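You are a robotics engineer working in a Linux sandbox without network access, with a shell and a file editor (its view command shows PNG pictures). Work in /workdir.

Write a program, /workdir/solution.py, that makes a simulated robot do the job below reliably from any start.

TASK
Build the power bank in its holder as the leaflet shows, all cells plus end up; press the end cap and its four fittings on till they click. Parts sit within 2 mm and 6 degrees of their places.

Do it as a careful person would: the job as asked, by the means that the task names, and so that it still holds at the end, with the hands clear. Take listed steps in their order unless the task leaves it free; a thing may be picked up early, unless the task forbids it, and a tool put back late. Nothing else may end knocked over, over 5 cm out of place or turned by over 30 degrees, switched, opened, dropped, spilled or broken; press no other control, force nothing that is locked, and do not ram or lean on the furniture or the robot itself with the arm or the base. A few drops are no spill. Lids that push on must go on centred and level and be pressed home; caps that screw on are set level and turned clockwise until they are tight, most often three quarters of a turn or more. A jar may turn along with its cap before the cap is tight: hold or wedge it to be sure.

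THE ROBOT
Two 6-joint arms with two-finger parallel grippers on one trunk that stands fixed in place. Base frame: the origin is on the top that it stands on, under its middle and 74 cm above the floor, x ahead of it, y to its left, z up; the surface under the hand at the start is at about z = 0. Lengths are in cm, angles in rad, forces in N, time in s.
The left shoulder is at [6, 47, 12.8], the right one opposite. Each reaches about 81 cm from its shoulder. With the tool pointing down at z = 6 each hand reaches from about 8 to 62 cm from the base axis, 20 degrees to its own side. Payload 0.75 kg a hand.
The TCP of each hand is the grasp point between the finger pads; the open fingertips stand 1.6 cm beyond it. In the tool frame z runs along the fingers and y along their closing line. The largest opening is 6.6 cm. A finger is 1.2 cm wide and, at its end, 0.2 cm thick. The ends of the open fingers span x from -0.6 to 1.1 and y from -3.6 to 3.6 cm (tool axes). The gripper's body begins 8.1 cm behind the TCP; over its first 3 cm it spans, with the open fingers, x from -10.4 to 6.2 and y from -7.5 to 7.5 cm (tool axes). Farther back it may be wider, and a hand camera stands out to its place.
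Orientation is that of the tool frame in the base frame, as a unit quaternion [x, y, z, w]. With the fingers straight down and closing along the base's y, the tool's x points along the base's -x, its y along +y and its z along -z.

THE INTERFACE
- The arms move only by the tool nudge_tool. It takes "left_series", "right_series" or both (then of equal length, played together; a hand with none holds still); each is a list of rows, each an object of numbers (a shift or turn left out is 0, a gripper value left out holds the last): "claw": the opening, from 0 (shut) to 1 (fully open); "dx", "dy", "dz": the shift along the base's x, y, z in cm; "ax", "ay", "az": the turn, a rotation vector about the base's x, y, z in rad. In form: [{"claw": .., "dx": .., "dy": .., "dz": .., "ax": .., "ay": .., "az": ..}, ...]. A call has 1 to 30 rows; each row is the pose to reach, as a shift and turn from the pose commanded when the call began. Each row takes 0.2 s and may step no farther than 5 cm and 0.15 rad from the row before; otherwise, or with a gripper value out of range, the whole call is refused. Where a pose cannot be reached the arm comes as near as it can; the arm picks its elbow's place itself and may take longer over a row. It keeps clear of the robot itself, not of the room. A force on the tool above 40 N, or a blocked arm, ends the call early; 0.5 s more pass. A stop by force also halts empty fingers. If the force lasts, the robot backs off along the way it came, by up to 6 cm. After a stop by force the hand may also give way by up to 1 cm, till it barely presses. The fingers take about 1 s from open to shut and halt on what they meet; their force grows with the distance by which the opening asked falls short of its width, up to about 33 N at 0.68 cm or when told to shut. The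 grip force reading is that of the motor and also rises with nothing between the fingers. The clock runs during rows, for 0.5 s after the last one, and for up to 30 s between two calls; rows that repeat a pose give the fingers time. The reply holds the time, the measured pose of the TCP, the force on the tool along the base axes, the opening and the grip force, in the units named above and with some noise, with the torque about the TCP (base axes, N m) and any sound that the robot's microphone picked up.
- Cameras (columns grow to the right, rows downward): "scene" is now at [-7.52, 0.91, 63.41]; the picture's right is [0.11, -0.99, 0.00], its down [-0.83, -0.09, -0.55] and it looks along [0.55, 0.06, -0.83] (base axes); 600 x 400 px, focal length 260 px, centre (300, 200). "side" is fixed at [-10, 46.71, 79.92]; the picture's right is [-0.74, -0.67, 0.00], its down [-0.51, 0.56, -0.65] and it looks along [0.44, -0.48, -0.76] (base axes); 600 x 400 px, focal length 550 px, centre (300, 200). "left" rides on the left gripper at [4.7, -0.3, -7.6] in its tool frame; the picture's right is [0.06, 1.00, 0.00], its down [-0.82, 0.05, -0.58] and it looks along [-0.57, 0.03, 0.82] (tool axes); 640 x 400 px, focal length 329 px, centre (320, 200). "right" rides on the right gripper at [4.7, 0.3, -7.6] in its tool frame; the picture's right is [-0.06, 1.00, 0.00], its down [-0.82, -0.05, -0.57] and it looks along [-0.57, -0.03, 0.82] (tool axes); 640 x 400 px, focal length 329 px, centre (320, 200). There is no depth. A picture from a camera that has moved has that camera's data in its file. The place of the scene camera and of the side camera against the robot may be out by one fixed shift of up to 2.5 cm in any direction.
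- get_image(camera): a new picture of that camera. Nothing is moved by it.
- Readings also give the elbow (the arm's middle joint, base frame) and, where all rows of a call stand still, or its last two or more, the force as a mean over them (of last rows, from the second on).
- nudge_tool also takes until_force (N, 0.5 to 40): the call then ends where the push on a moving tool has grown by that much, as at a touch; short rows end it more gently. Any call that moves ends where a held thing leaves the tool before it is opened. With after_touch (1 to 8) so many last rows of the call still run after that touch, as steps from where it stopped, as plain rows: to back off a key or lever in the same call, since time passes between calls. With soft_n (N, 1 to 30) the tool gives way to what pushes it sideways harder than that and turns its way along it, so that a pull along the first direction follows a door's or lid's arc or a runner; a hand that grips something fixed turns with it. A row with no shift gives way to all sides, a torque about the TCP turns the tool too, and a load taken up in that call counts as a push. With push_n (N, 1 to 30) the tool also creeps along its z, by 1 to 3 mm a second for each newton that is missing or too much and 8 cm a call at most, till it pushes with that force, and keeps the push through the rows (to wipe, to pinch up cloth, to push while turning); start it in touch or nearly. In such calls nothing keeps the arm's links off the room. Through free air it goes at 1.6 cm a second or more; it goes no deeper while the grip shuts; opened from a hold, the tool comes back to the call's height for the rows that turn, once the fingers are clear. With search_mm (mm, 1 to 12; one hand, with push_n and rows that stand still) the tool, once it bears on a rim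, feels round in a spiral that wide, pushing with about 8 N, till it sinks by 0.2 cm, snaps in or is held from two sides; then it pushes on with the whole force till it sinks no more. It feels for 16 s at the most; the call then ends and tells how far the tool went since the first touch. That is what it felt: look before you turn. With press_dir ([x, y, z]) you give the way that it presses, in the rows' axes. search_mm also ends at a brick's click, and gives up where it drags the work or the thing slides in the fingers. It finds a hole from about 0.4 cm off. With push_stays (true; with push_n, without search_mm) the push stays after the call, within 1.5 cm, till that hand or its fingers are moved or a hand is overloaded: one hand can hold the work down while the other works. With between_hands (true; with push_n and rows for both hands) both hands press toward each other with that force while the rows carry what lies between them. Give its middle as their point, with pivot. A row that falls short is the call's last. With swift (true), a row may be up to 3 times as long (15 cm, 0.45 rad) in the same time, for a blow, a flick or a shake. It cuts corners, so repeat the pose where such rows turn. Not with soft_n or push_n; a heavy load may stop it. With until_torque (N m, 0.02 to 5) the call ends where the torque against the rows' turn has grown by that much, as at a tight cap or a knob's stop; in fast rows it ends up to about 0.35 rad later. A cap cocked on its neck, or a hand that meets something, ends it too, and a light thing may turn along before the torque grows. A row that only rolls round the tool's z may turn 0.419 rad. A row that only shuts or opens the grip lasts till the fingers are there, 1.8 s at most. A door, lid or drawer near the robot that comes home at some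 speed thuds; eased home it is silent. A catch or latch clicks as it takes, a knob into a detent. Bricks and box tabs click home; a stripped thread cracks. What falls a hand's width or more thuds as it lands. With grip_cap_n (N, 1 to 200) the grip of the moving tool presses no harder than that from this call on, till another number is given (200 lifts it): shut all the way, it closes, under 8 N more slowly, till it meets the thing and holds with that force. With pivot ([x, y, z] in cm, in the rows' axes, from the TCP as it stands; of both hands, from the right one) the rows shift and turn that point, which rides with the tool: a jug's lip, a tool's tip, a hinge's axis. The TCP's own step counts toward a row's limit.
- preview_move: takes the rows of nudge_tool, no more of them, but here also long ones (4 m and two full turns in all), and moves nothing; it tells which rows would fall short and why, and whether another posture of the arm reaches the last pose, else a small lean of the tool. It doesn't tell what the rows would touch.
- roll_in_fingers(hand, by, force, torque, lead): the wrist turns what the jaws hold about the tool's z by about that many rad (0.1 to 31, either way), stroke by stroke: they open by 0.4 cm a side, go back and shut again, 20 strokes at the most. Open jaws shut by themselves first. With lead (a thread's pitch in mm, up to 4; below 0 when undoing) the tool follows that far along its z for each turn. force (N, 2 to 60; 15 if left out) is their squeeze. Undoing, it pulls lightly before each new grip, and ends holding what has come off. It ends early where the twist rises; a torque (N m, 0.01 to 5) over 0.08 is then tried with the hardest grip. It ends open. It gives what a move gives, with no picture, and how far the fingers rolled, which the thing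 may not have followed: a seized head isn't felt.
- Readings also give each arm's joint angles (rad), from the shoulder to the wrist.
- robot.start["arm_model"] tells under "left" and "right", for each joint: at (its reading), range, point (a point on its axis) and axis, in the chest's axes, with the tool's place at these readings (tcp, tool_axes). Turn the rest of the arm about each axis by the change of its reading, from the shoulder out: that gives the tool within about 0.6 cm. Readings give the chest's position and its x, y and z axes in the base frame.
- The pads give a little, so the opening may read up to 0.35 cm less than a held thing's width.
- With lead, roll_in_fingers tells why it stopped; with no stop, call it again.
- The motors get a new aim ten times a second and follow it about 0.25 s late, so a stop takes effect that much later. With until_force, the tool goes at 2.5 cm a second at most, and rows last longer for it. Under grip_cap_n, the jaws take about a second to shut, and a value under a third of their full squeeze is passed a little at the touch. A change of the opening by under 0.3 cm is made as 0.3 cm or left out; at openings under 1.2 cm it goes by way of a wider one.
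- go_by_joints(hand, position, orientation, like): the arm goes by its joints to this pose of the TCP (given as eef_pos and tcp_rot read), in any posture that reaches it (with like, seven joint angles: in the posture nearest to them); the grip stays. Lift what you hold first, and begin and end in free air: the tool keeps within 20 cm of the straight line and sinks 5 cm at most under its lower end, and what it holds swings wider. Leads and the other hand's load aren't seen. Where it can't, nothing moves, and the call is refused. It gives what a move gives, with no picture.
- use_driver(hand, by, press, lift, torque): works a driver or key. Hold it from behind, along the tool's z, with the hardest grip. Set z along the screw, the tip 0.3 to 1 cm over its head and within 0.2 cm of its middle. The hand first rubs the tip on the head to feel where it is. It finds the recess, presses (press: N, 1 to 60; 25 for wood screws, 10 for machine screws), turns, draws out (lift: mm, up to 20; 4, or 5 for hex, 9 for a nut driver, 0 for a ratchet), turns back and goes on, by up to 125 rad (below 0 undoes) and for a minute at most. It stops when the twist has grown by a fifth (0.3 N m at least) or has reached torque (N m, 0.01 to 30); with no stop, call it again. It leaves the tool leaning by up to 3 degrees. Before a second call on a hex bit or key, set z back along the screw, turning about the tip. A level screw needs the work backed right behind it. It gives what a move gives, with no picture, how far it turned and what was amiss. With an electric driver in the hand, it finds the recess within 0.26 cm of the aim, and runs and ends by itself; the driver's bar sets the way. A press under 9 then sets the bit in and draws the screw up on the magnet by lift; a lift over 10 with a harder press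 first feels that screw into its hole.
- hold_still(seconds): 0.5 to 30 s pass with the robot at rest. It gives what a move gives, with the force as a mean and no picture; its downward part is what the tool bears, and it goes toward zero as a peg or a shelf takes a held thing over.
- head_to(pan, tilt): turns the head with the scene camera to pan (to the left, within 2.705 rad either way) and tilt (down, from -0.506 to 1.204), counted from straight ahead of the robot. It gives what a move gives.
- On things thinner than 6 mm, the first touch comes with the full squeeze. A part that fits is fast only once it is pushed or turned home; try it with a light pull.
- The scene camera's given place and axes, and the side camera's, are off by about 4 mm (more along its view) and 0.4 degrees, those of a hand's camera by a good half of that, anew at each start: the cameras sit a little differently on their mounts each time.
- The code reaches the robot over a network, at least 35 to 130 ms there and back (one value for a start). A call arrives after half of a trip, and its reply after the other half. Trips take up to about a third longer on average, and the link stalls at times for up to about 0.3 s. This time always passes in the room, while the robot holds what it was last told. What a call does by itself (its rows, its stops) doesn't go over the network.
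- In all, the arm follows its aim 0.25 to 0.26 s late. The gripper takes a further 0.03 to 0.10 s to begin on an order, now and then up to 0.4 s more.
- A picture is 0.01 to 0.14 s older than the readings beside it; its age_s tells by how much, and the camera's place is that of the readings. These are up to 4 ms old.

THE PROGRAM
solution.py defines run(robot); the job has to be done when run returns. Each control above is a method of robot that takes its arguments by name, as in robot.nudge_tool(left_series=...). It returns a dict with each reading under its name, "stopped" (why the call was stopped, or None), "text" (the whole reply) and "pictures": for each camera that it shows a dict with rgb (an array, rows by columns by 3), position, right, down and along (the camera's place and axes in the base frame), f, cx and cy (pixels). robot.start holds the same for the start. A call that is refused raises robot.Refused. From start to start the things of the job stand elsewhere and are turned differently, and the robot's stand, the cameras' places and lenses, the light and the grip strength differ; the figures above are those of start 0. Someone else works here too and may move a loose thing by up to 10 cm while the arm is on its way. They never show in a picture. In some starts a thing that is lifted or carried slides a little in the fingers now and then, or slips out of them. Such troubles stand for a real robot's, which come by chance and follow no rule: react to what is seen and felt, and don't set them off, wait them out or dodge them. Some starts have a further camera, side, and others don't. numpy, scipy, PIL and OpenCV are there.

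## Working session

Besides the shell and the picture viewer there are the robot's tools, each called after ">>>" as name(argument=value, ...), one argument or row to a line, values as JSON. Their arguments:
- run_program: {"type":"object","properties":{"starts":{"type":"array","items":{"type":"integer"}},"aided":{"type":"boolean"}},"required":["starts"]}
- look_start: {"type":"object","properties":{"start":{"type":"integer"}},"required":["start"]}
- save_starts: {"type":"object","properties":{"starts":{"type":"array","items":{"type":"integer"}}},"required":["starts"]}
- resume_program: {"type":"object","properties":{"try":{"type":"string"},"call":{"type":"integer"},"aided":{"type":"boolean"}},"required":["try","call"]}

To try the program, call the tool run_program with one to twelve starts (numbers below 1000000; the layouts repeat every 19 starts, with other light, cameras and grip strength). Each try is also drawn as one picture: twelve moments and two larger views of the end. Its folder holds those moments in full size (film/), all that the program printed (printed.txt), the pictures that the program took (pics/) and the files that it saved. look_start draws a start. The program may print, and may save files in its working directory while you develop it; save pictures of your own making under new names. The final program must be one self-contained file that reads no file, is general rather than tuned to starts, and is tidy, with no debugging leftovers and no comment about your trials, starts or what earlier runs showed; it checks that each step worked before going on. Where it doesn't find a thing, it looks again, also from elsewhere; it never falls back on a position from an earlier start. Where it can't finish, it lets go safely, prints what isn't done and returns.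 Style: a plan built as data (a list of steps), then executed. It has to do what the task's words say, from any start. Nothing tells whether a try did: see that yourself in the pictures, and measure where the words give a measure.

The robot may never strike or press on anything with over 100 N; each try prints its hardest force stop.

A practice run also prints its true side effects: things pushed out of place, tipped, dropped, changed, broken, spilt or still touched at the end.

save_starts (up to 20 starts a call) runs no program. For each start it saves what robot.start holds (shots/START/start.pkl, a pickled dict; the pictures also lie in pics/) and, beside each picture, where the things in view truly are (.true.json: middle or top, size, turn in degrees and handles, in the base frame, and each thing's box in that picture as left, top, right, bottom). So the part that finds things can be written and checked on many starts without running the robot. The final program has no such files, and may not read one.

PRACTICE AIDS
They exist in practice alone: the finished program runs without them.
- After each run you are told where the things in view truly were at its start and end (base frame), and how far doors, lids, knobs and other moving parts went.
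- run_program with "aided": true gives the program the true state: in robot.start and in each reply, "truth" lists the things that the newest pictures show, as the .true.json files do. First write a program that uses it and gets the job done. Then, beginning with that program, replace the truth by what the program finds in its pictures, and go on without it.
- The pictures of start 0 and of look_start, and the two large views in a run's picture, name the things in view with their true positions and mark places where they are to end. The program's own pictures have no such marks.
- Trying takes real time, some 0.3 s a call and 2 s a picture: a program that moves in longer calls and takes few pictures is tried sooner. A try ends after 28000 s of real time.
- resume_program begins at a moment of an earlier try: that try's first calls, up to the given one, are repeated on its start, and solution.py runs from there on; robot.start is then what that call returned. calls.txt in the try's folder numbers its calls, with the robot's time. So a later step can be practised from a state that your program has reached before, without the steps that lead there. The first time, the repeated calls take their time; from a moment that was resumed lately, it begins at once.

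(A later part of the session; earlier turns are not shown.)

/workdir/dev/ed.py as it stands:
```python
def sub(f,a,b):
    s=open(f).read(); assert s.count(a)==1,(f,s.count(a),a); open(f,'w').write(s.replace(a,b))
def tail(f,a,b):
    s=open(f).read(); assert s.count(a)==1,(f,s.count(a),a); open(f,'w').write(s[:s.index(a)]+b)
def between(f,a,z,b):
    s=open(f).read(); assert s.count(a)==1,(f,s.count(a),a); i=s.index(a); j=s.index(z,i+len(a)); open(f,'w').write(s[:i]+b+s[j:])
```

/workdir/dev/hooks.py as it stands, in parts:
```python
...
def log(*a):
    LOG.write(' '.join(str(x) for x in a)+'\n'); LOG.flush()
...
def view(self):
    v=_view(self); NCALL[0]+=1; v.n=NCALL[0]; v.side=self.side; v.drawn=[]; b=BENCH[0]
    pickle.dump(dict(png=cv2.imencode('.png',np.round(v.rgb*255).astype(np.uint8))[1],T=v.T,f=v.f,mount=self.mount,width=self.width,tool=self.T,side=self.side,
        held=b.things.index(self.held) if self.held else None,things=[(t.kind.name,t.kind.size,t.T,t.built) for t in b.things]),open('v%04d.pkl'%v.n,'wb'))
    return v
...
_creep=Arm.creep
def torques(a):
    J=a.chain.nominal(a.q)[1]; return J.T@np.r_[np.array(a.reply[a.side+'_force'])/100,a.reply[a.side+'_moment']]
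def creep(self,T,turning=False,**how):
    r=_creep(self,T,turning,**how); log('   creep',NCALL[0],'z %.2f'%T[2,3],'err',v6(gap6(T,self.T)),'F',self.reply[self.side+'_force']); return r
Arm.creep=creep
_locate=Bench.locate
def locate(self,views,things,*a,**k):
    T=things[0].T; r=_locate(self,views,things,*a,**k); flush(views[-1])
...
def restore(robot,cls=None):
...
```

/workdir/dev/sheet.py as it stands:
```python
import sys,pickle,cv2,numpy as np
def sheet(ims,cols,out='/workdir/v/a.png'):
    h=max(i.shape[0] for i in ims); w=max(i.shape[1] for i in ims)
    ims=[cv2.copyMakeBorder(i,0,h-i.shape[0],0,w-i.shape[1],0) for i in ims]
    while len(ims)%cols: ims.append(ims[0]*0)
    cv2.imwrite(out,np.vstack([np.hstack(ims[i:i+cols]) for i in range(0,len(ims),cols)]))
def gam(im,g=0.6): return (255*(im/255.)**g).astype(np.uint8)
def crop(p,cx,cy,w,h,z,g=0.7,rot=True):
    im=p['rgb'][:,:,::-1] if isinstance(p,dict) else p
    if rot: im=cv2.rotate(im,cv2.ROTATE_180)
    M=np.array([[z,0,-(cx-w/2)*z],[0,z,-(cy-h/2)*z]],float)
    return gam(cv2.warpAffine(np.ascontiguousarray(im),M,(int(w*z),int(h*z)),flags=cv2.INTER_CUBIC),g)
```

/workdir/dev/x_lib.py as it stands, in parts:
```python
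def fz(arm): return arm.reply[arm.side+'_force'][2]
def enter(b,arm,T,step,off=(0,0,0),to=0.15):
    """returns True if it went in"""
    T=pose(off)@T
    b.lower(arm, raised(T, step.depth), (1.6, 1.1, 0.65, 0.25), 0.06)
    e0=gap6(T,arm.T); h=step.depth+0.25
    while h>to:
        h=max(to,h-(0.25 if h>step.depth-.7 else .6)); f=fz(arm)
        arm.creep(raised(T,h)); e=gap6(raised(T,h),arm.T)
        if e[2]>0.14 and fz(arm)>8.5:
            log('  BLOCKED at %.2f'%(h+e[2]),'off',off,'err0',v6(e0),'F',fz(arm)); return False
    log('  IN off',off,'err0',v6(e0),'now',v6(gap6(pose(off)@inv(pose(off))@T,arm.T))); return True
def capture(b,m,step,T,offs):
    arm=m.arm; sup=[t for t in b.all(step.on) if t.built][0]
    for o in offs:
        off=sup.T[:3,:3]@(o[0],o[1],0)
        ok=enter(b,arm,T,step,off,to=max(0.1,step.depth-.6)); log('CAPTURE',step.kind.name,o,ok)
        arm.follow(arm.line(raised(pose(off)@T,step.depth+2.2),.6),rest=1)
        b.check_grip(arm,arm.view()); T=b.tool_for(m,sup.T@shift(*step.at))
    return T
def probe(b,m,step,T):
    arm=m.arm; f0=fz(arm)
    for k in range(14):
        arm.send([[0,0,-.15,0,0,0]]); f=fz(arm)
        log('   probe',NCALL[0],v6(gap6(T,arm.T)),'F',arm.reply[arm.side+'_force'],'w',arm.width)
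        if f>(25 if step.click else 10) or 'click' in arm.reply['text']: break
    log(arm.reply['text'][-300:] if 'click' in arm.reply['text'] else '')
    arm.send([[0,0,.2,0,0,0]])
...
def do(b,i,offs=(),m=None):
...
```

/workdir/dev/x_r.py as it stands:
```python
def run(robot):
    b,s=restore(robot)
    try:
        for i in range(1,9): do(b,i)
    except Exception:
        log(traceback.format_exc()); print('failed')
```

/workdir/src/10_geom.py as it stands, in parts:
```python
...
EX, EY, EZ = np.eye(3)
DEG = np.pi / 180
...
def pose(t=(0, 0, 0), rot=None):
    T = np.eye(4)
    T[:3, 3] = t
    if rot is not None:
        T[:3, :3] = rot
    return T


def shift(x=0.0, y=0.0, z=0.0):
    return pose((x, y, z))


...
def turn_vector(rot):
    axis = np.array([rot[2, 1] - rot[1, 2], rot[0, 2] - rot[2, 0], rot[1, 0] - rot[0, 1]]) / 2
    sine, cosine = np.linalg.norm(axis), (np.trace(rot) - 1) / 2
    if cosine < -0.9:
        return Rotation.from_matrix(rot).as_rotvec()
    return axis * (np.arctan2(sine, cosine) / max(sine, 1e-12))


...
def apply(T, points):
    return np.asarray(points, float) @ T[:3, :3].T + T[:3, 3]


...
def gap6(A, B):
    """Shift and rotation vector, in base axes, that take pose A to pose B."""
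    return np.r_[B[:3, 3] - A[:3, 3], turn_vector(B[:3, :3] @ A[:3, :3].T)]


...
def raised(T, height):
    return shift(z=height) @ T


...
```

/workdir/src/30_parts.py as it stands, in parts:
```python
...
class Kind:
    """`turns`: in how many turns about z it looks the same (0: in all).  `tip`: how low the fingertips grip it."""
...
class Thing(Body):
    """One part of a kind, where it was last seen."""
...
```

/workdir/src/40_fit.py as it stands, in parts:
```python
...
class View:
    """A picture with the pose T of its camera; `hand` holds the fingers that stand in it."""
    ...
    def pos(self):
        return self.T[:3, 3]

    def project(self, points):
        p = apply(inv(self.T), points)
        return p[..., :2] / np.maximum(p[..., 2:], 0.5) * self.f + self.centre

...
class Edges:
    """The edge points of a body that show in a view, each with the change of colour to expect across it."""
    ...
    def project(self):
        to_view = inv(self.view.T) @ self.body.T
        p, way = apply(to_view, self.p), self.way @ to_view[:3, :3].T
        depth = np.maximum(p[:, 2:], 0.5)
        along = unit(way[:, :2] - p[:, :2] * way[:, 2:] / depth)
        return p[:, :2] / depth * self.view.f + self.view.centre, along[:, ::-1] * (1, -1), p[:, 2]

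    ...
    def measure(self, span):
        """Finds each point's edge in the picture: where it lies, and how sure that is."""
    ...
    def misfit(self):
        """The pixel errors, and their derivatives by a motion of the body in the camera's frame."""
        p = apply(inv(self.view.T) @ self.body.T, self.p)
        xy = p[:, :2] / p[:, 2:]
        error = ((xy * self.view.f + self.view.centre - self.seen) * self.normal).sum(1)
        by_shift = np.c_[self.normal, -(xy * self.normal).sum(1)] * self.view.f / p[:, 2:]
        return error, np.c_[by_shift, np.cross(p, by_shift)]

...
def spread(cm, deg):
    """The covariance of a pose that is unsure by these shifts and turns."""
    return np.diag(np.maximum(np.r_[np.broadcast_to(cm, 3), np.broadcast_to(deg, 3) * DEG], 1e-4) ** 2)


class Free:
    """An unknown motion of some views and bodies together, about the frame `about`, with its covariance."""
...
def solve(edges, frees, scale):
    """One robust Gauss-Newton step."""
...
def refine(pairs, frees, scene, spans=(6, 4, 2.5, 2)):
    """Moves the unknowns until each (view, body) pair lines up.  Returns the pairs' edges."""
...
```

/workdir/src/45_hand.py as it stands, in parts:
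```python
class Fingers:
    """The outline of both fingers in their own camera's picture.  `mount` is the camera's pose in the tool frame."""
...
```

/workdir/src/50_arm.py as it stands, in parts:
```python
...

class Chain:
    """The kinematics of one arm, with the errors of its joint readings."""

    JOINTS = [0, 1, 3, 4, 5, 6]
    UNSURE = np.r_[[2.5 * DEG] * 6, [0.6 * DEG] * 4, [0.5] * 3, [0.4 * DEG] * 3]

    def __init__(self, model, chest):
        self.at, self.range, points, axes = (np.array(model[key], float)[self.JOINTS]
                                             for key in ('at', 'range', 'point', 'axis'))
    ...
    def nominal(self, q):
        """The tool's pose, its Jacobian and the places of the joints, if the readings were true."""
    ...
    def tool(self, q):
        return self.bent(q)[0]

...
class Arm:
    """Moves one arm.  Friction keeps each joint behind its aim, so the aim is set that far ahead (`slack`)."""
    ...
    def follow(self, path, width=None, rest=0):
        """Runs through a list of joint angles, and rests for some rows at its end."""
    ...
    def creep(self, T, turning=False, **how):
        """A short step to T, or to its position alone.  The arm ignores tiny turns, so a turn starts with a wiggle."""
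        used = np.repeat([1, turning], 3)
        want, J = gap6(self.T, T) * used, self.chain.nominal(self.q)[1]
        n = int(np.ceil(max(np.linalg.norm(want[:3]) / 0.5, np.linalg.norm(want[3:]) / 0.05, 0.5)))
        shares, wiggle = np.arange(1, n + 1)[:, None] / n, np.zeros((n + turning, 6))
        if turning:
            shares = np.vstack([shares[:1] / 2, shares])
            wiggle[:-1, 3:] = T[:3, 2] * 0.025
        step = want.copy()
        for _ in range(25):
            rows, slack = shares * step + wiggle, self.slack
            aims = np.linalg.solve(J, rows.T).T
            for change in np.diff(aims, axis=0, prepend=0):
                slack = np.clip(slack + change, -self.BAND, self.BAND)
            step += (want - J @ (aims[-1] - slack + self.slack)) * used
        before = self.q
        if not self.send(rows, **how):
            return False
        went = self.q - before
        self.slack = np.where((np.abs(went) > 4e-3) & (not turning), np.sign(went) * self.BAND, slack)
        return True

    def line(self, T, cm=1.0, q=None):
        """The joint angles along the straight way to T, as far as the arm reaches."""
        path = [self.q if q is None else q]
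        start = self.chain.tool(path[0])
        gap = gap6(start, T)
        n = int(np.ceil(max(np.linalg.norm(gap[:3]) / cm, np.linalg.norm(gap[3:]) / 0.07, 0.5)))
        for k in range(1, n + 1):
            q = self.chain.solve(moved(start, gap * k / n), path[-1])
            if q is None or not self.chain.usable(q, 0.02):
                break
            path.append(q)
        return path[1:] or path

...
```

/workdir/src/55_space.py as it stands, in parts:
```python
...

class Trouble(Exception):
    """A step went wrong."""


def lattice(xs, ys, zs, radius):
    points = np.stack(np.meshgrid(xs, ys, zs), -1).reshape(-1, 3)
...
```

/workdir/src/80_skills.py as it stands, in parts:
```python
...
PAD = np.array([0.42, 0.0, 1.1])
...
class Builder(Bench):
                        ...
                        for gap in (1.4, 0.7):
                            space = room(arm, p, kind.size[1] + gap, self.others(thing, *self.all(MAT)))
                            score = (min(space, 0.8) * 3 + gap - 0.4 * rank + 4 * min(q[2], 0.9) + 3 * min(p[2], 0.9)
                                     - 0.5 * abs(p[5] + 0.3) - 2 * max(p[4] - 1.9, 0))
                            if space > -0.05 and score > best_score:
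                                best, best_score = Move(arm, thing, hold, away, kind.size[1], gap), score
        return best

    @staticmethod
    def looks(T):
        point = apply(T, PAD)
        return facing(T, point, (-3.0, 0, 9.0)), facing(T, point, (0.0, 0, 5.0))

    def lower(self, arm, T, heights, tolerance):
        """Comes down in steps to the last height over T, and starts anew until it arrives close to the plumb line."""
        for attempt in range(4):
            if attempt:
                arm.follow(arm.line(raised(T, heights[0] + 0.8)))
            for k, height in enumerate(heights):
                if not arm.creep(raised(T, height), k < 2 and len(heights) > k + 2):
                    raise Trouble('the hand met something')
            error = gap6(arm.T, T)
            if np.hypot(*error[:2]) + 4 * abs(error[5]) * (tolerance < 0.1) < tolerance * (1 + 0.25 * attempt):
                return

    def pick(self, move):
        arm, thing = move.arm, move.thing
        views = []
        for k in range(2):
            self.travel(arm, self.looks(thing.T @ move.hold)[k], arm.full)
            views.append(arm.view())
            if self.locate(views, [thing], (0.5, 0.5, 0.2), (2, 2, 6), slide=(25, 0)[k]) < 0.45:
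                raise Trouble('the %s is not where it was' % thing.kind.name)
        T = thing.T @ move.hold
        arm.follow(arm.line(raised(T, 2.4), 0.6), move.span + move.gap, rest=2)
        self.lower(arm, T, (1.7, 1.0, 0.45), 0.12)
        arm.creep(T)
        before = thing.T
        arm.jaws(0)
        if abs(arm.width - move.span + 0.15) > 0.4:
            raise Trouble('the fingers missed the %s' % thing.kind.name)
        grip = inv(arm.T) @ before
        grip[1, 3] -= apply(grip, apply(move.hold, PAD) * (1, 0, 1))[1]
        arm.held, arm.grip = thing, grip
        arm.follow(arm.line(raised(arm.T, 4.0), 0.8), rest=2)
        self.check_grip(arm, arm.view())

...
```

>>> run_program(
  starts=[7,18],
  aided=true,
)

```text
start 7: the program ran to its end; ended at 559 s after 497 calls; force stops 0; side effects: none; picture: runs/018_start7/film.png
truly, at the start (base frame, cm): purple cell middle [11.9, 4.7, 3.3], turned -29.0 degrees; purple cell middle [26.6, 16.0, 3.9], turned -90.0 degrees; purple cell middle [18.8, 1.8, 3.3], turned 105.0 degrees; purple cell middle [49.5, 21.1, 3.6], turned 176.0 degrees; purple cell middle [32.0, 16.0, 3.9], turned -90.0 degrees; purple cell middle [32.0, 11.8, 3.9], turned -90.0 degrees; orange cell spacer middle [38.2, 24.9, 1.0], turned 102.0 degrees; contact strip middle [45.8, 23.5, 1.1], turned -92.0 degrees; green charge board middle [39.8, 7.5, 1.4], turned -88.0 degrees; charge gauge middle [45.8, 7.5, 1.3], turned -90.0 degrees; blue aluminium sleeve middle [45.3, -21.5, 3.8], turned -92.0 degrees; white end cap middle [37.8, -21.5, 1.5], turned -90.0 degrees; rubber port cover middle [19.0, -17.0, 0.6], turned -163.0 degrees; rubber port cover middle [11.3, -21.2, 0.6], turned -138.0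 degrees; red power button middle [28.0, -26.0, 0.9], turned 88.0 degrees; yellow torch lens middle [25.1, -13.6, 0.9], turned -168.0 degrees
truly, at the end (base frame, cm): purple cell middle [30.4, -6.6, 4.7], turned -29.0 degrees; purple cell middle [30.4, 1.5, 4.7], turned -119.0 degrees; purple cell middle [30.4, -4.5, 4.7], turned 121.0 degrees; purple cell middle [30.3, 3.6, 4.7], turned 121.0 degrees; purple cell middle [30.3, -2.6, 4.7], turned -120.0 degrees; purple cell middle [30.3, -0.5, 4.7], turned -120.0 degrees; orange cell spacer middle [38.2, 24.9, 1.0], turned 102.0 degrees; contact strip middle [45.8, 23.5, 1.1], turned -92.0 degrees; green charge board middle [39.8, 7.5, 1.4], turned -88.0 degrees; charge gauge middle [45.8, 7.5, 1.3], turned -90.0 degrees; blue aluminium sleeve middle [45.3, -21.5, 3.8], turned -92.0 degrees; white end cap middle [37.8, -21.5, 1.5], turned -90.0 degrees; rubber port cover middle [19.0, -17.0, 0.6], turned -163.0 degrees; rubber port cover middle [11.3, -21.2, 0.6], turned -138.0 degrees; red power button middle [28.0, -26.0, 0.9], turned 87.0 degrees; yellow torch lens middle [25.1, -13.6, 0.9], turned -168.0 degrees

start 18: the program ran to its end; ended at 525 s after 465 calls; force stops 0; side effects: none; picture: runs/018_start18/film.png
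truly, at the start (base frame, cm): purple cell middle [22.5, 20.5, 3.6], turned -54.0 degrees; purple cell middle [12.7, 14.3, 3.3], turned 128.0 degrees; purple cell middle [17.1, -0.3, 3.3], turned 57.0 degrees; purple cell middle [47.6, 32.0, 3.6], turned -130.0 degrees; purple cell middle [32.0, 16.0, 3.9], turned -90.0 degrees; purple cell middle [32.0, 11.8, 3.9], turned -90.0 degrees; orange cell spacer middle [41.3, 29.6, 1.0], turned 81.0 degrees; contact strip middle [45.8, 23.5, 1.1], turned -92.0 degrees; green charge board middle [39.8, 7.5, 1.4], turned -88.0 degrees; charge gauge middle [45.8, 7.5, 1.3], turned -90.0 degrees; blue aluminium sleeve middle [49.0, -9.7, 3.8], turned 90.0 degrees; white end cap middle [37.8, -21.5, 1.5], turned -90.0 degrees; rubber port cover middle [20.9, -10.8, 0.6], turned -94.0 degrees; rubber port cover middle [22.1, 3.2, 0.9], turned -94.0 degrees; red power button middle [15.9, 6.9, 0.6], turned 95.0 degrees; power bank base middle [30.3, -1.5, 2.3], turned -90.0 degrees
truly, at the end (base frame, cm): purple cell middle [30.3, 1.5, 4.7], turned -60.0 degrees; purple cell middle [30.4, 3.5, 4.7], turned 120.0 degrees; purple cell middle [30.4, -6.6, 4.7], turned 61.0 degrees; purple cell middle [30.4, -4.6, 4.7], turned 178.0 degrees; purple cell middle [30.4, -2.6, 4.7], turned -119.0 degrees; purple cell middle [30.3, -0.6, 4.7], turned -118.0 degrees; orange cell spacer middle [41.3, 29.6, 1.0], turned 81.0 degrees; contact strip middle [45.8, 23.5, 1.1], turned -92.0 degrees; green charge board middle [39.8, 7.5, 1.4], turned -88.0 degrees; charge gauge middle [45.8, 7.5, 1.3], turned -90.0 degrees; blue aluminium sleeve middle [49.0, -9.7, 3.8], turned 90.0 degrees; white end cap middle [37.8, -21.5, 1.5],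 turned -90.0 degrees; rubber port cover middle [20.9, -10.8, 0.6], turned -94.0 degrees; rubber port cover middle [22.1, 3.2, 0.9], turned -94.0 degrees; red power button middle [15.9, 6.9, 0.6], turned 95.0 degrees; power bank base middle [30.3, -1.5, 2.3], turned -90.0 degrees
```

```bash
cd /workdir; for r in 7 18; do echo == $r; grep -E "STEP|RESULT|Error|Trouble|stopped|BLOCK|IN off|CAPT" runs/018_start$r/log.txt | sed 's/ \+/ /g' | cut -c1-130;  grep -E "grip" runs/018_start$r/log.txt | awk '$NF>0.08' | cut -c1-120; done
```

```text
== 7
STEP 0 cell 37 right [11.9 4.7 0.05] gap 1.4 lean 10 time 84 cpu 10
 IN off [-0. -0.1 0. ] err0 [-0.1 -0.4 22.5] mm [ 0.4 -0.4 0.2] deg now [-1.1 -0.5 12.8] mm [ 0.1 -0.2 0.6] deg
CAPTURE cell (0.1, 0) True
 BLOCKED at 2.09 off [ 0. 0.1 -0. ] err0 [ 0.1 0.4 22.6] mm [ 0.5 -0.5 0.2] deg F 13.6
CAPTURE cell (-0.1, 0) False
 BLOCKED at 2.05 off [ 0.1 -0. 0. ] err0 [-0. -0.3 22.9] mm [ 0.5 -0.1 0.1] deg F 12.1
CAPTURE cell (0, 0.1) False
 IN off [-0.1 0. -0. ] err0 [ 0. -0.6 23. ] mm [ 0.4 -0.5 0.2] deg now [-0.1 0.2 13.7] mm [ 0.1 -0.3 0.3] deg
CAPTURE cell (0, -0.1) True
 IN off [-0. -0.2 0. ] err0 [ 0.7 0.3 21.7] mm [ 0.3 -0.2 -0.1] deg now [ 0.4 0.2 13.6] mm [ 0.2 -0.1 -0.2] deg
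CAPTURE cell (0.2, 0) True
 BLOCKED at 2.09 off [ 0. 0.2 -0. ] err0 [ 0.4 0. 21.6] mm [ 0.4 -0.2 0.4] deg F 13.9
CAPTURE cell (-0.2, 0) False
 BLOCKED at 2.08 off [ 0.2 -0. 0. ] err0 [ 0.6 0.2 23.4] mm [ 0. -0.7 0.2] deg F 16.4
CAPTURE cell (0, 0.2) False
 BLOCKED at 2.00 off [-0.2 0. -0. ] err0 [ 0.2 -0.6 22.5] mm [0.5 0. 0.1] deg F 11.3
CAPTURE cell (0, -0.2) False
 BLOCKED at 2.08 off [ 0.3 -0. 0. ] err0 [ 0.1 -0.2 21.8] mm [ 0.3 -0.1 0.1] deg F 15.0
CAPTURE cell (0, 0.3) False
 BLOCKED at 2.07 off (0, 0, 0) err0 [-0.2 -0.4 23.3] mm [ 0.8 -0.4 0.2] deg F 18.2
 IN off (0, 0, 0) err0 [-1.8 -0.2 22. ] mm [ 0.3 -0.6 0.1] deg now [0. 0.5 1.9] mm [-0.1 -0.6 -0.2] deg
RESULT cell [0.5 0.4 0.6] mm [-0.2 -0.7 59.5] deg
STEP 1 cell 256 right [18.8 1.8 0.05] gap 1.4 lean 10 time 359 cpu 14
 IN off (0, 0, 0) err0 [-0.3 0.1 22. ] mm [ 0.1 -0.7 0.1] deg now [-0.4 -0.8 1.3] mm [ 0.1 -0.7 0.1] deg
RESULT cell [-0.9 -0.5 0.6] mm [ -1.3 -0.3 -149.7] deg
STEP 2 cell 303 left [32. 16. 0.65] gap 1.4 lean 10 time 414 cpu 16
 IN off (0, 0, 0) err0 [ 0.5 0.8 21.4] mm [ 0.2 0.4 -0. ] deg now [0. 0.2 0.1] mm [-0. 0.4 -0.1] deg
RESULT cell [-0.1 0.4 0.1] mm [ 0.4 0.1 -30.1] deg
STEP 3 cell 357 left [32. 11.8 0.65] gap 1.4 lean 10 time 478 cpu 18
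 IN off (0, 0, 0) err0 [ 0.3 0.2 26. ] mm [-0.2 -0.4 -0.1] deg now [-0.6 -0.4 1.7] mm [-0.3 -0.5 -0.3] deg
RESULT cell [ 0.6 0.2 -0.3] mm [ 0.6 -0.1 -30.1] deg
STEP 4 cell 405 left [26.6 16. 0.65] gap 1.4 lean 10 time 527 cpu 20
 IN off (0, 0, 0) err0 [ 0.2 0.3 22.3] mm [0.1 0.3 0. ] deg now [0.5 0.1 1.9] mm [ 0. 0.2 -0.3] deg
RESULT cell [ 0.8 0.8 -0.4] mm [ 0.2 -0. -30.1] deg
STEP 5 cell 443 left [49.5 21.1 0.35] gap 1.4 lean 10 time 574 cpu 21
 IN off (0, 0, 0) err0 [ 0.2 1.5 22.2] mm [-0.2 -0.1 0.1] deg now [-0.2 -0.4 1.8] mm [-0.5 -0.1 -0.2] deg
RESULT cell [0.5 0.1 0.2] mm [ 0.6 -0.1 -149.5] deg
  grip 49 agree 0.86 moved [ 1.6  0.  -2.4] mm [-0.5  2.3  0.1] deg w 1.7 slid 0.47
  grip 51 agree 0.97 moved [ 0.5 -0.2 -0.9] mm [ 0.6  0.  -0.2] deg w 1.7 slid 0.13
  grip 141 agree 0.90 moved [-0.1 -0.  -0.2] mm [ 0.2 -1.8 -0.1] deg w 1.7 slid 0.16
  grip 272 agree 0.84 moved [ 0.3 -0.1 -0.3] mm [ 1.1  0.1 -0.2] deg w 1.7 slid 0.12
  grip 316 agree 0.90 moved [ 0.3  0.1 -0.2] mm [ 0.3  0.8 -0.1] deg w 1.7 slid 0.11
== 18
STEP 0 cell 37 right [17.1 -0.3 0.05] gap 1.4 lean 10 time 84 cpu 9
 IN off [-0. -0.1 -0. ] err0 [-0.4 -0. 23. ] mm [-0. 0.3 -0.1] deg now [-0.1 -0.2 13.9] mm [-0.1 0.3 -0. ] deg
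CAPTURE cell (0.1, 0) True
 BLOCKED at 2.02 off [0. 0.1 0. ] err0 [-0.4 -0.1 22.9] mm [ 0.6 -0.3 0.1] deg F 11.7
CAPTURE cell (-0.1, 0) False
 BLOCKED at 1.95 off [ 0.1 -0. 0. ] err0 [-0.4 0.2 21.6] mm [ 0.2 -0.6 0.4] deg F 8.9
CAPTURE cell (0, 0.1) False
 IN off [-0.1 0. -0. ] err0 [-0.3 0.3 26.9] mm [ 0.3 -0.4 0.5] deg now [ 0.4 -0.1 13.9] mm [ 0.2 -0.3 0.4] deg
CAPTURE cell (0, -0.1) True
 IN off [-0. -0.2 -0. ] err0 [-0.1 -0.3 24. ] mm [ 0.1 -0.7 0. ] deg now [-0.2 0.2 12.9] mm [ 0.3 -0.7 -0.1] deg
CAPTURE cell (0.2, 0) True
 BLOCKED at 2.02 off [0. 0.2 0. ] err0 [ 0.4 0.3 22.6] mm [ 0.5 -0.3 0. ] deg F 14.0
CAPTURE cell (-0.2, 0) False
 IN off [ 0.2 -0. 0. ] err0 [ 0.3 0.5 22. ] mm [ 0.1 -0.3 0. ] deg now [-0.4 0.2 13.8] mm [-0.6 0.2 0.1] deg
CAPTURE cell (0, 0.2) True
 BLOCKED at 2.04 off [-0.2 0. -0. ] err0 [-0.3 -0.2 21.6] mm [ 1.3 -0.9 0. ] deg F 13.3
CAPTURE cell (0, -0.2) False
 BLOCKED at 2.03 off [ 0.3 -0. 0. ] err0 [-0.1 0.2 22.5] mm [ 0.3 -0.2 -0.2] deg F 15.6
CAPTURE cell (0, 0.3) False
 IN off (0, 0, 0) err0 [-0.7 -1.2 22.2] mm [ 0.3 -0.7 -0.2] deg now [0.2 0.2 1.7] mm [ 0.1 -0.8 -0.1] deg
RESULT cell [-1. 1.1 -0.2] mm [ 0.9 -0.5 149.9] deg
STEP 1 cell 204 left [47.6 32. 0.35] gap 1.4 lean 10 time 294 cpu 12
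 IN off (0, 0, 0) err0 [-0.6 -0.2 22.7] mm [0. 0. 0.1] deg now [0.1 0. 0.4] mm [0.2 0. 0.4] deg
RESULT cell [ 0.4 -0.1 -0. ] mm [ 0.1 -0.5 -89.8] deg
STEP 2 cell 260 left [32. 16. 0.65] gap 1.4 lean 10 time 369 cpu 14
 IN off (0, 0, 0) err0 [ 0. -0.2 24. ] mm [-0.3 -0.1 0.4] deg now [-0.1 -0.1 0.8] mm [-1.3 -0.6 0.9] deg
RESULT cell [ 0.8 0.5 -0.1] mm [ 0.2 -0.6 -29.2] deg
STEP 3 cell 313 left [32. 11.8 0.65] gap 1.4 lean 10 time 433 cpu 16
 IN off (0, 0, 0) err0 [-0.2 0.3 21.3] mm [-0.2 -0.2 0.4] deg now [-0.2 0.6 0.3] mm [-0.2 -0.3 0.6] deg
RESULT cell [0.2 0.1 0.2] mm [ 0.3 -0.2 -29.5] deg
STEP 4 cell 361 left [22.5 20.5 0.35] gap 1.4 lean 10 time 484 cpu 18
 IN off (0, 0, 0) err0 [ 0.5 0.7 23.1] mm [-0.2 0.1 0.3] deg now [-0.2 0.2 2. ] mm [-0.3 -0.1 0.6] deg
RESULT cell [ 1. 0.1 -0.4] mm [ 0.1 -0.4 30.4] deg
STEP 5 cell 417 left [12.7 14.3 0.05] gap 1.4 lean 10 time 541 cpu 19
 IN off (0, 0, 0) err0 [-0. 0.1 23.7] mm [-0.5 -0.6 -0. ] deg now [ 0.5 -0.1 1.2] mm [-0.5 -0.6 0.3] deg
RESULT cell [ 1. 1. -0.2] mm [ 0.6 0.3 -149.7] deg
  grip 51 agree 0.99 moved [ 0.4 -0.  -0.7] mm [ 0.  -0.2 -0. ] deg w 1.71 slid 0.09
  grip 70 agree 0.95 moved [ 0.1 -0.1 -0.3] mm [ 0.3 -1.9 -0.1] deg w 1.71 slid 0.16
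  grip 121 agree 0.93 moved [-0.1 -0.   0.1] mm [ 0.1 -1.8 -0. ] deg w 1.71 slid 0.17
  grip 170 agree 0.96 moved [ 0.1 -0.1 -0.2] mm [ 0.1  1.1 -0. ] deg w 1.67 slid 0.11
```

```bash
cd /workdir && cat > dev/an5.py <<'E'
import pickle,numpy as np,sys
import matplotlib
E
python3 -c "import matplotlib" 2>&1 | tail -1
cat > dev/plot.py <<'E'
import cv2,numpy as np
def scatter(x,y,title='',w=420,h=320,c=None,xl=None,yl=None):
    im=np.full((h,w,3),255,np.uint8); x=np.asarray(x,float); y=np.asarray(y,float)
    xl=xl or (x.min(),x.max()+1e-9); yl=yl or (y.min(),y.max()+1e-9)
    X=lambda v:(40+(v-xl[0])/(xl[1]-xl[0])*(w-50)); Y=lambda v:(h-20-(v-yl[0])/(yl[1]-yl[0])*(h-40))
    cv2.line(im,(int(X(0)),0),(int(X(0)),h),(200,200,200)); cv2.line(im,(0,int(Y(0))),(w,int(Y(0))),(200,200,200))
    P=[(255,0,0),(0,0,255),(0,150,0),(0,150,200),(200,0,200),(0,0,0)]
    for i,(a,b) in enumerate(zip(x,y)): cv2.circle(im,(int(X(a)),int(Y(b))),2,P[int(c[i])%6] if c is not None else P[0],-1)
    for s,p in ((title,(45,12)),('%.3g'%xl[0],(35,h-5)),('%.3g'%xl[1],(w-45,h-5)),('%.3g'%yl[0],(0,h-22)),('%.3g'%yl[1],(0,26))): cv2.putText(im,s,p,0,.4,(0,0,0))
    return im
E
cat > dev/an5.py <<'E'
import pickle,numpy as np,sys
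sys.path.insert(0,'dev')
from plot import scatter; from sheet import sheet
np.set_printoptions(precision=2,suppress=True,linewidth=200)
def load(f):
    o=[];f=open(f,'rb')
    while True:
        try:o.append(pickle.load(f))
        except EOFError: return o
R=[]
for ri,r in enumerate(('018_start7','018_start18')):
    last={}
    for n,side,rows,q0,q1,tau,J,t,st,how in load('runs/%s/moves.pkl'%r):
        if side in last and np.abs(rows[-1,:3]).max()<1.0 and np.abs(rows[-1,3:]).max()<.03 and np.abs(rows[-1]).max()>0:
            R.append((ri*2+(side=='left'),np.linalg.solve(J,rows[-1]),q1-q0,last[side],tau,len(rows)))
        last[side]=tau
c,cmd,dq,t0,t1,nr=map(np.array,zip(*R)); print(len(c))
ims=[]
for j in range(6):
    x=(cmd-dq)[:,j]*1e3; y=(t1-t0)[:,j]; k=np.polyfit(y,x,1); print(j,'mrad per Nm',k,'res',np.std(x-np.polyval(k,y)),'raw',x.std(),'tau pct',np.percentile(t1[:,j],[2,25,50,75,98]))
    ims.append(scatter(x,y,'j%d dslack mrad vs dtau'%j,c=c,h=250))
for j in range(6): ims.append(scatter(dq[:,j]*1e3,t1[:,j],'j%d dq vs tau'%j,c=c,h=250))
sheet(ims,3)
E
python3 dev/an5.py
```

```text
ModuleNotFoundError: No module named 'matplotlib'
457
0 mrad per Nm [-3.49  0.07] res 2.6940876694362874 raw 3.2891383538545513 tau pct [-1.04 -0.41 -0.11  0.21  0.71]
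1 mrad per Nm [0.22 1.12] res 3.561956948580017 raw 3.5867932715018376 tau pct [-6.32 -2.56 -2.18 -1.29  2.11]
2 mrad per Nm [-2.04  0.25] res 4.5588394971347235 raw 8.299015178215509 tau pct [-6.27 -3.62 -2.44 -1.92  5.47]
3 mrad per Nm [0.59 0.1 ] res 2.67459297450897 raw 2.677705680208292 tau pct [-0.28 -0.08  0.03  0.13  0.33]
4 mrad per Nm [ 2.08 -0.58] res 4.825852648252575 raw 5.976419390873271 tau pct [-3.69 -1.09 -0.51 -0.18  3.33]
5 mrad per Nm [-41.95  -0.18] res 3.963656008019075 raw 4.348330501751471 tau pct [-0.07 -0.03 -0.01  0.01  0.07]
```

View /workdir/v/a.png

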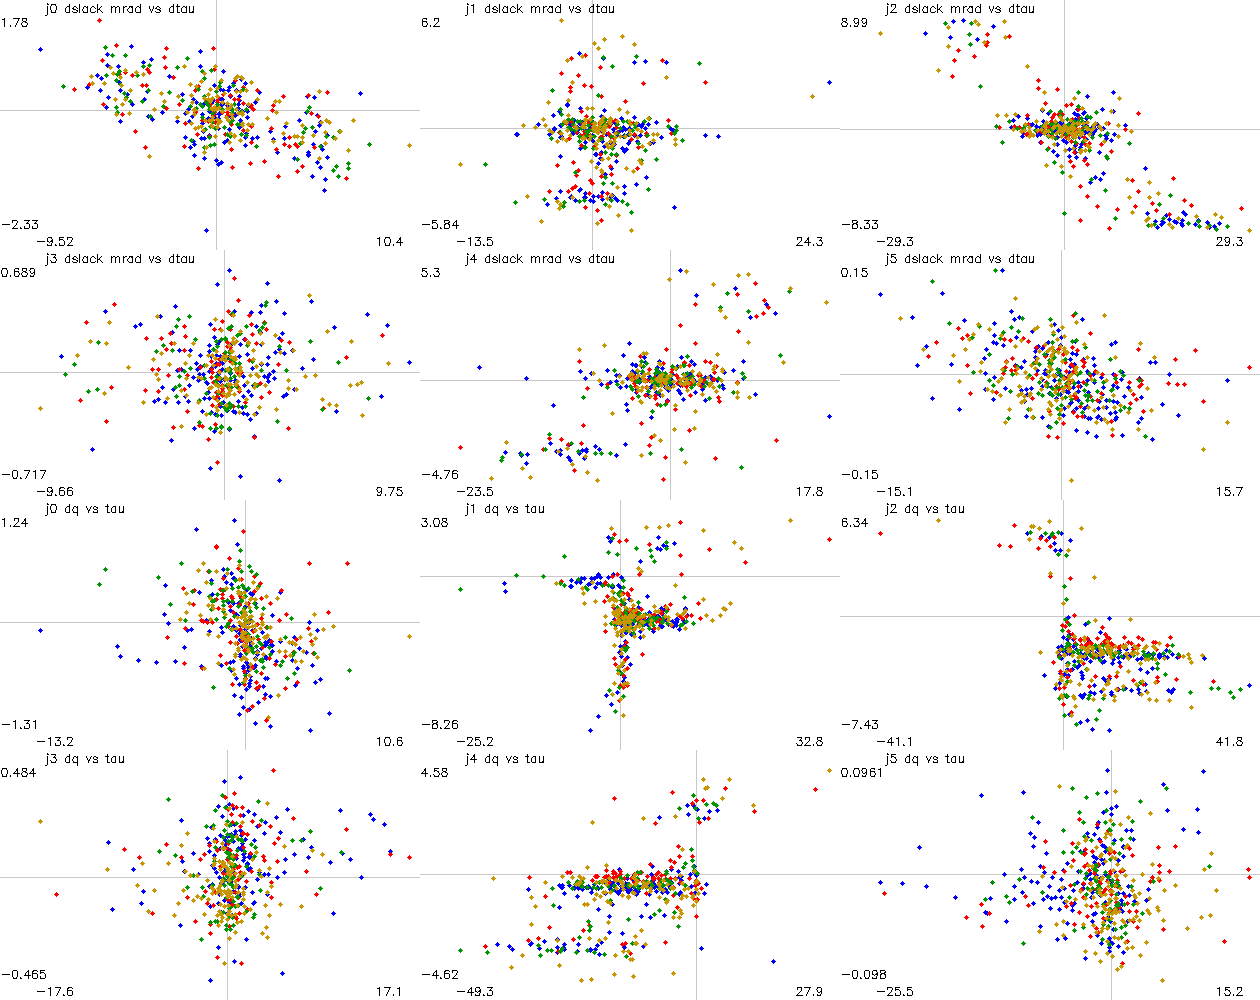

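```bash
cd /workdir && cat > dev/off.py <<'E'
"""offline helpers: exec the src files, load stored views"""
import glob,pickle,sys
sys.path.insert(0,'/workdir/dev')
for _f in sorted(glob.glob('/workdir/src/*.py')): exec(compile(open(_f).read(),_f,'exec'))
from sheet import sheet,crop
np.set_printoptions(precision=2,suppress=True,linewidth=200)
def kinds(): return {k.name:k for k in globals().values() if isinstance(k,Kind)}
def lv(run,n):
    d=pickle.load(open(glob.glob('/workdir/runs/%s*/v%04d.pkl'%(run,n))[0],'rb'))
    rgb=cv2.imdecode(d['png'],1); v=View(dict(rgb=rgb,f=d['f'],cx=rgb.shape[1]/2,cy=rgb.shape[0]/2,right=EX,down=EY,along=EZ,position=(0,0,0)),d['T'])
    if d['side']!='scene': v.hand=Fingers(v,d['mount'],d['width'])
    K=kinds(); th=[]
    for name,size,T,built in d['things']:
        t=Thing(K.get(name) or Kind(name,size,[]),T); t.built=built; th.append(t)
    v.things=th; v.held=None if d['held'] is None else th[d['held']]; v.tool=d['tool']; v.n=n; v.d=d
    return v
def numbers(run): return sorted(int(f[-8:-4]) for f in glob.glob('/workdir/runs/%s*/v*.pkl'%run))
def v6(g): return '%s mm %s deg'%(np.round(g[:3]*10,1),np.round(g[3:]/DEG,1))
def overlay(view,edges,z=2,rot=True,g=.7):
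    im=(np.clip(view.rgb[:,:,::-1],0,1)**g*255).astype(np.uint8); im=cv2.resize(im,None,fx=z,fy=z,interpolation=cv2.INTER_CUBIC)
    for e in edges:
        if not len(e): continue
        e.measure(2.0); uv=e.project()[0]; err=e.misfit()[0]
        for p,r,s in zip(uv,err,e.sure):
            q=(p+.5)*z-.5
            cv2.circle(im,(int(q[0]*16),int(q[1]*16)),16,(0,255,0) if s>0 and abs(r)<.6 else (0,255,255) if s>0 and abs(r)<1.2 else (0,0,255),-1,cv2.LINE_AA,4)
    return cv2.rotate(im,cv2.ROTATE_180) if rot else im
def around(view,im,point,w,h,z=2,rot=True):
    u,v=(view.project(point)+.5)*z
    if rot: u,v=im.shape[1]-u,im.shape[0]-v
    return cv2.getRectSubPix(im,(w,h),(float(u),float(v)))
E
cat > dev/an6.py <<'E'
exec(open('/workdir/dev/off.py').read())
# standing cells (two looks before a pick), held vertical; residuals by edge class
res={}
for run in ('018_start7','018_start18'):
    ns=numbers(run); V=[lv(run,n) for n in ns[16:]]
    for k in range(2,len(V)):
        if V[k].held is not None and V[k-1].held is None:
            i=V[k].d['held']; vs=V[k-2:k]; sc=vs[1].things; c=sc[i]
            if abs(c.pos[2]-.62)<.15: inrack=True
            else: inrack=False
            c.T=shift(*c.pos)
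            f=Free([c],pose(c.middle),spread(.5,0)); ed=refine([(v,c) for v in vs],[f],sc,(6,4,3,2))
            out=[]
            for e in ed:
                e.measure(2); err=e.misfit()[0]; uv,nrm,dep=e.project(); cen=e.view.project(apply(c.T,e.p*(0,0,1)))
                o=-err*np.sign(((uv-cen)*nrm).sum(1))*dep/e.view.f*10
                for name,sel in (('foot',(e.p[:,2]<.1)),('side',e.way[:,2]!=0),('top',np.abs(e.p[:,2]-6.44)<1e-3),('disc',e.p[:,2]>6.45)):
                    sel=sel&(e.sure>.3)
                    if sel.sum()>2: res.setdefault(name,[]).append(o[sel].mean()); out.append('%s %.2f'%(name,o[sel].mean()))
            # in hand: orientation from the pick, position free
            v=V[k]; h=v.held; hs=v.things
            f=Free([h],v.tool@pose(PAD),spread((.3,.02,.3),(.4,5,.4))); T0=h.T; refine([(v,h)],[f],hs,(8,6,4,3,2,2))
            print(run,v.n,'z %.2f'%c.pos[2],inrack,' '.join(out),'| tilt in hand about y %.2f'%(np.degrees(turn_vector(v.tool[:3,:3].T@h.T[:3,:3]@T0[:3,:3].T@v.tool[:3,:3]))[1]),'pick tilt',np.degrees(v.tool[:3,:3].T@np.cross(EZ,T0[:3,2]))[1].round(2))
for k,v in res.items(): print(k,np.mean(v).round(3),np.std(v).round(3),len(v))
E
python3 dev/an6.py
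```

```text
018_start7 49 z -0.24 False side -0.42 top -0.10 disc 0.08 side -0.33 top -0.01 disc 0.11 | tilt in hand about y 2.41 pick tilt -1.4
018_start7 272 z -0.07 False foot -0.50 side -0.21 top 0.13 disc 0.06 foot 0.09 side -0.22 top 0.24 disc 0.07 | tilt in hand about y 0.10 pick tilt 0.36
018_start7 316 z 0.63 True side -0.19 top 0.16 disc 0.01 side -0.01 top -0.04 disc 0.00 | tilt in hand about y 0.76 pick tilt -0.11
018_start7 369 z 0.64 True side -0.03 top 0.13 disc 0.00 side -0.07 top 0.01 disc -0.01 | tilt in hand about y 0.24 pick tilt 0.54
018_start7 417 z 0.59 True side -0.15 top 0.01 disc 0.01 side -0.05 top 0.01 disc 0.01 | tilt in hand about y 0.18 pick tilt 0.33
018_start7 455 z 0.31 False foot -0.54 side -0.04 top 0.17 disc 0.02 foot -0.01 side -0.01 top -0.06 disc 0.01 | tilt in hand about y 0.20 pick tilt 0.83
018_start18 49 z -0.16 False foot -0.16 side -0.15 top 0.16 disc 0.02 foot 0.23 side -0.08 top -0.02 disc 0.04 | tilt in hand about y 0.22 pick tilt 1.01
018_start18 217 z 0.36 False foot -0.46 side -0.02 top 0.20 disc 0.01 foot -0.10 side -0.00 top -0.05 disc 0.01 | tilt in hand about y 0.31 pick tilt 0.47
018_start18 272 z 0.63 True top 0.13 disc -0.03 side 0.05 top -0.02 disc -0.02 | tilt in hand about y -0.11 pick tilt 0.63
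018_start18 325 z 0.65 True side -0.00 top 0.09 disc -0.03 side 0.02 top 0.01 disc -0.03 | tilt in hand about y -0.09 pick tilt 0.9
018_start18 377 z 0.31 False foot -0.10 side -0.08 top 0.04 disc 0.04 foot 0.09 side -0.04 top 0.03 disc -0.00 | tilt in hand about y -0.03 pick tilt 0.71
018_start18 429 z -0.09 False foot -0.08 side -0.06 top 0.24 disc 0.04 foot 0.29 side -0.07 top 0.01 disc 0.05 | tilt in hand about y 0.26 pick tilt 0.48
side -0.094 0.113 23
top 0.061 0.096 24
disc 0.019 0.035 24
foot -0.105 0.263 12
```

```bash
cd /workdir && cat > dev/an7.py <<'E'
exec(open('/workdir/dev/off.py').read())
ims=[]
for run,n in (('018_start7',455),('018_start18',217),('018_start18',377),('018_start18',429)):
    ns=numbers(run); k=ns.index(n); V=[lv(run,m) for m in ns[k-2:k+3]]
    v=V[2]; h=v.held
    # make the cell vertical as at the pick: rotate about the top
    c=V[1].things[v.d['held']]; 
    f=Free([c],pose(c.middle),spread(.5,0)); c.T=shift(*c.pos); ed=refine([(w,c) for w in V[:2]],[f],V[1].things,(6,4,3,2))
    ims.append(around(V[1],overlay(V[1],ed[1:],5),c.pos,310,220,5))
    top=apply(h.T,(0,0,6.5)); h.T=shift(*(top-(0,0,6.5)))
    e=Edges(v,h,v.things); ims.append(around(v,overlay(v,[e],5),h.pos,310,220,5)); ims.append(around(v,overlay(v,[e],4),top,310,220,4))
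    v=V[3]; e=Edges(v,v.held,v.things); ims.append(around(v,overlay(v,[e],5),v.held.pos,310,220,5))
sheet(ims,4)
E
python3 dev/an7.py && echo ok
```

```text
ok
```

View /workdir/v/a.png

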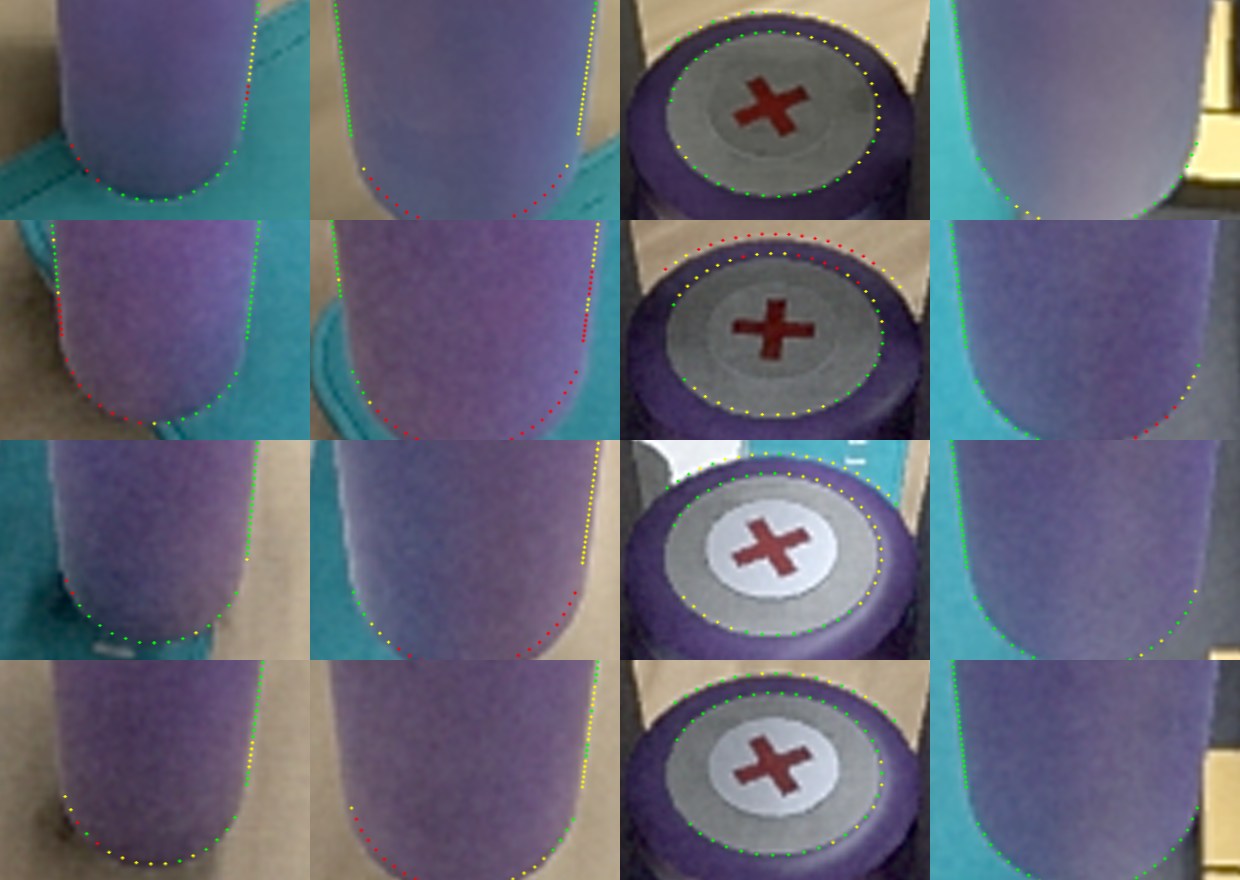

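```bash
cd /workdir && python3 - <<'E'
import sys; sys.path.insert(0,'dev')
from ed import *
between('src/50_arm.py','    def creep(','        step = want.copy()','''    def error(self, T, point):
        """The shift of a point in the tool's frame, and the turn, that are missing to pose T."""
        return gap6(self.T @ pose(point), T @ pose(point))

    def creep(self, want, **how):
        """A short shift and turn of the tool.  The arm ignores tiny turns, so a turn starts with a wiggle."""
        turning, roll = want[3:].any(), self.T[:3, 2]
        used, J = np.repeat([1, turning], 3), self.chain.nominal(self.q)[1]
        n = int(np.ceil(max(np.linalg.norm(want[:3]) / 0.5, np.linalg.norm(want[3:]) / 0.05, 0.5)))
        shares, wiggle = np.arange(1, n + 1)[:, None] / n, np.zeros((n + turning, 6))
        if turning:
            shares = np.vstack([shares[:1] / 2, shares])
            wiggle[:-1, 3:] = roll * 0.02
''')
sub('src/50_arm.py','''    def line(self''','''    def steer(self, T, point, turning=False, gain=1.0):
        """One short step that brings a point in the tool's frame to where it is at pose T."""
        want = self.error(T, point) * np.r_[gain, gain, 1, [turning] * 3]
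        want[:3] -= np.cross(want[3:], self.T[:3, :3] @ point)
        if not self.creep(want):
            raise Trouble('the hand met something')
        return self.error(T, point)

    def line(self''')
s=open('src/55_space.py').read()
s=s.replace('''class Trouble(Exception):
    """A step went wrong."""


''','')
open('src/55_space.py','w').write(s)
sub('src/50_arm.py','class Chain:','''class Trouble(Exception):
    """A step went wrong."""


class Chain:''')
between('src/80_skills.py','    def lower(','    def pick(','''    @staticmethod
    def lower(arm, T, point, heights, tolerance, radius):
        """Comes down in steps to the last height over T, and starts anew until all that lies within
        `radius` of the point is close to its plumb line."""
        for attempt in range(5):
            if attempt:
                arm.follow(arm.line(raised(T, heights[0] + 0.9), 0.6))
                arm.follow(arm.line(raised(T, heights[0] + 0.4), 0.6))
            error = arm.error(T, point)
            for k, height in enumerate(heights):
                askew = max(abs(error[5]) * radius / 0.02, np.linalg.norm(error[3:]) / (0.55 * DEG)) > 1
                error = arm.steer(raised(T, height), point, k == 0 or askew and k < len(heights) - 1, 1 if k < 2 else 0.7)
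            if np.hypot(error[0], abs(error[1])) + radius * abs(error[5]) < tolerance * (1 + 0.2 * attempt):
                return

''')
sub('src/80_skills.py','''        self.lower(arm, T, (1.7, 1.0, 0.45), 0.12)
        arm.creep(T)
''','''        self.lower(arm, T, PAD, (1.7, 1.0, 0.45), 0.13, 1.0)
        arm.steer(T, PAD, gain=0.7)
''')
between('dev/hooks.py','_creep=','_locate=','''def torques(a):
    J=a.chain.nominal(a.q)[1]; return J.T@np.r_[np.array(a.reply[a.side+'_force'])/100,a.reply[a.side+'_moment']]
_steer=Arm.steer
def steer(self,T,point,turning=False,gain=1.):
    r=_steer(self,T,point,turning,gain); log('   creep',NCALL[0],'T' if turning else ' ','z %.2f'%T[2,3],'err',v6(-r),'F',self.reply[self.side+'_force']); return r
Arm.steer=steer
''')
between('dev/x_lib.py','def enter(','def capture(','''def enter(b,arm,T,step,off=(0,0,0),to=0.1):
    """returns True if it went in"""
    T=pose(off)@T; foot=arm.grip[:3,3]; k=arm.held.kind
    b.lower(arm, raised(T, step.depth), foot,(1.4, 1.0, 0.7,0.45, 0.2), 0.06,k.size[0]/2*(k.turns>0))
    e0=-arm.error(T,foot); h=step.depth+0.2
    while h>to:
        h=max(to,h-(0.25 if h>step.depth-.7 else .6)); f=fz(arm)
        e=-arm.steer(raised(T,h),foot,gain=.5)
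        if e[2]>0.14 and fz(arm)>8.5:
            log('  BLOCKED at %.2f'%(h+e[2]),'off',off,'err0',v6(e0),'F',fz(arm)); return False
    log('  IN off',off,'err0',v6(e0),'now',v6(e)); return True
''')
sub('dev/x_lib.py',"to=max(0.1,step.depth-.6)","to=max(0.0,step.depth-.6)")
sub('dev/x_lib.py',"log('   probe',NCALL[0],v6(gap6(T,arm.T))","log('   probe',NCALL[0],v6(-arm.error(T,arm.grip[:3,3]))")
open('dev/x_r.py','w').write('''def run(robot):
    b,s=restore(robot)
    try:
        do(b,6)
        for i in range(7,16): do(b,i)
    except Exception:
        log(traceback.format_exc()); print('failed')
''')
E
dev/build.sh dev/hooks.py dev/x_lib.py dev/x_r.py runs/018_start18/s5.pkl; grep SAVED runs/018_start18/log.txt | tail -1; tail -2 runs/018_start18/calls.txt
```

```text
SAVED s5.pkl call 465
464 525.1 s nudge_tool
465 525.2 s get_image
```

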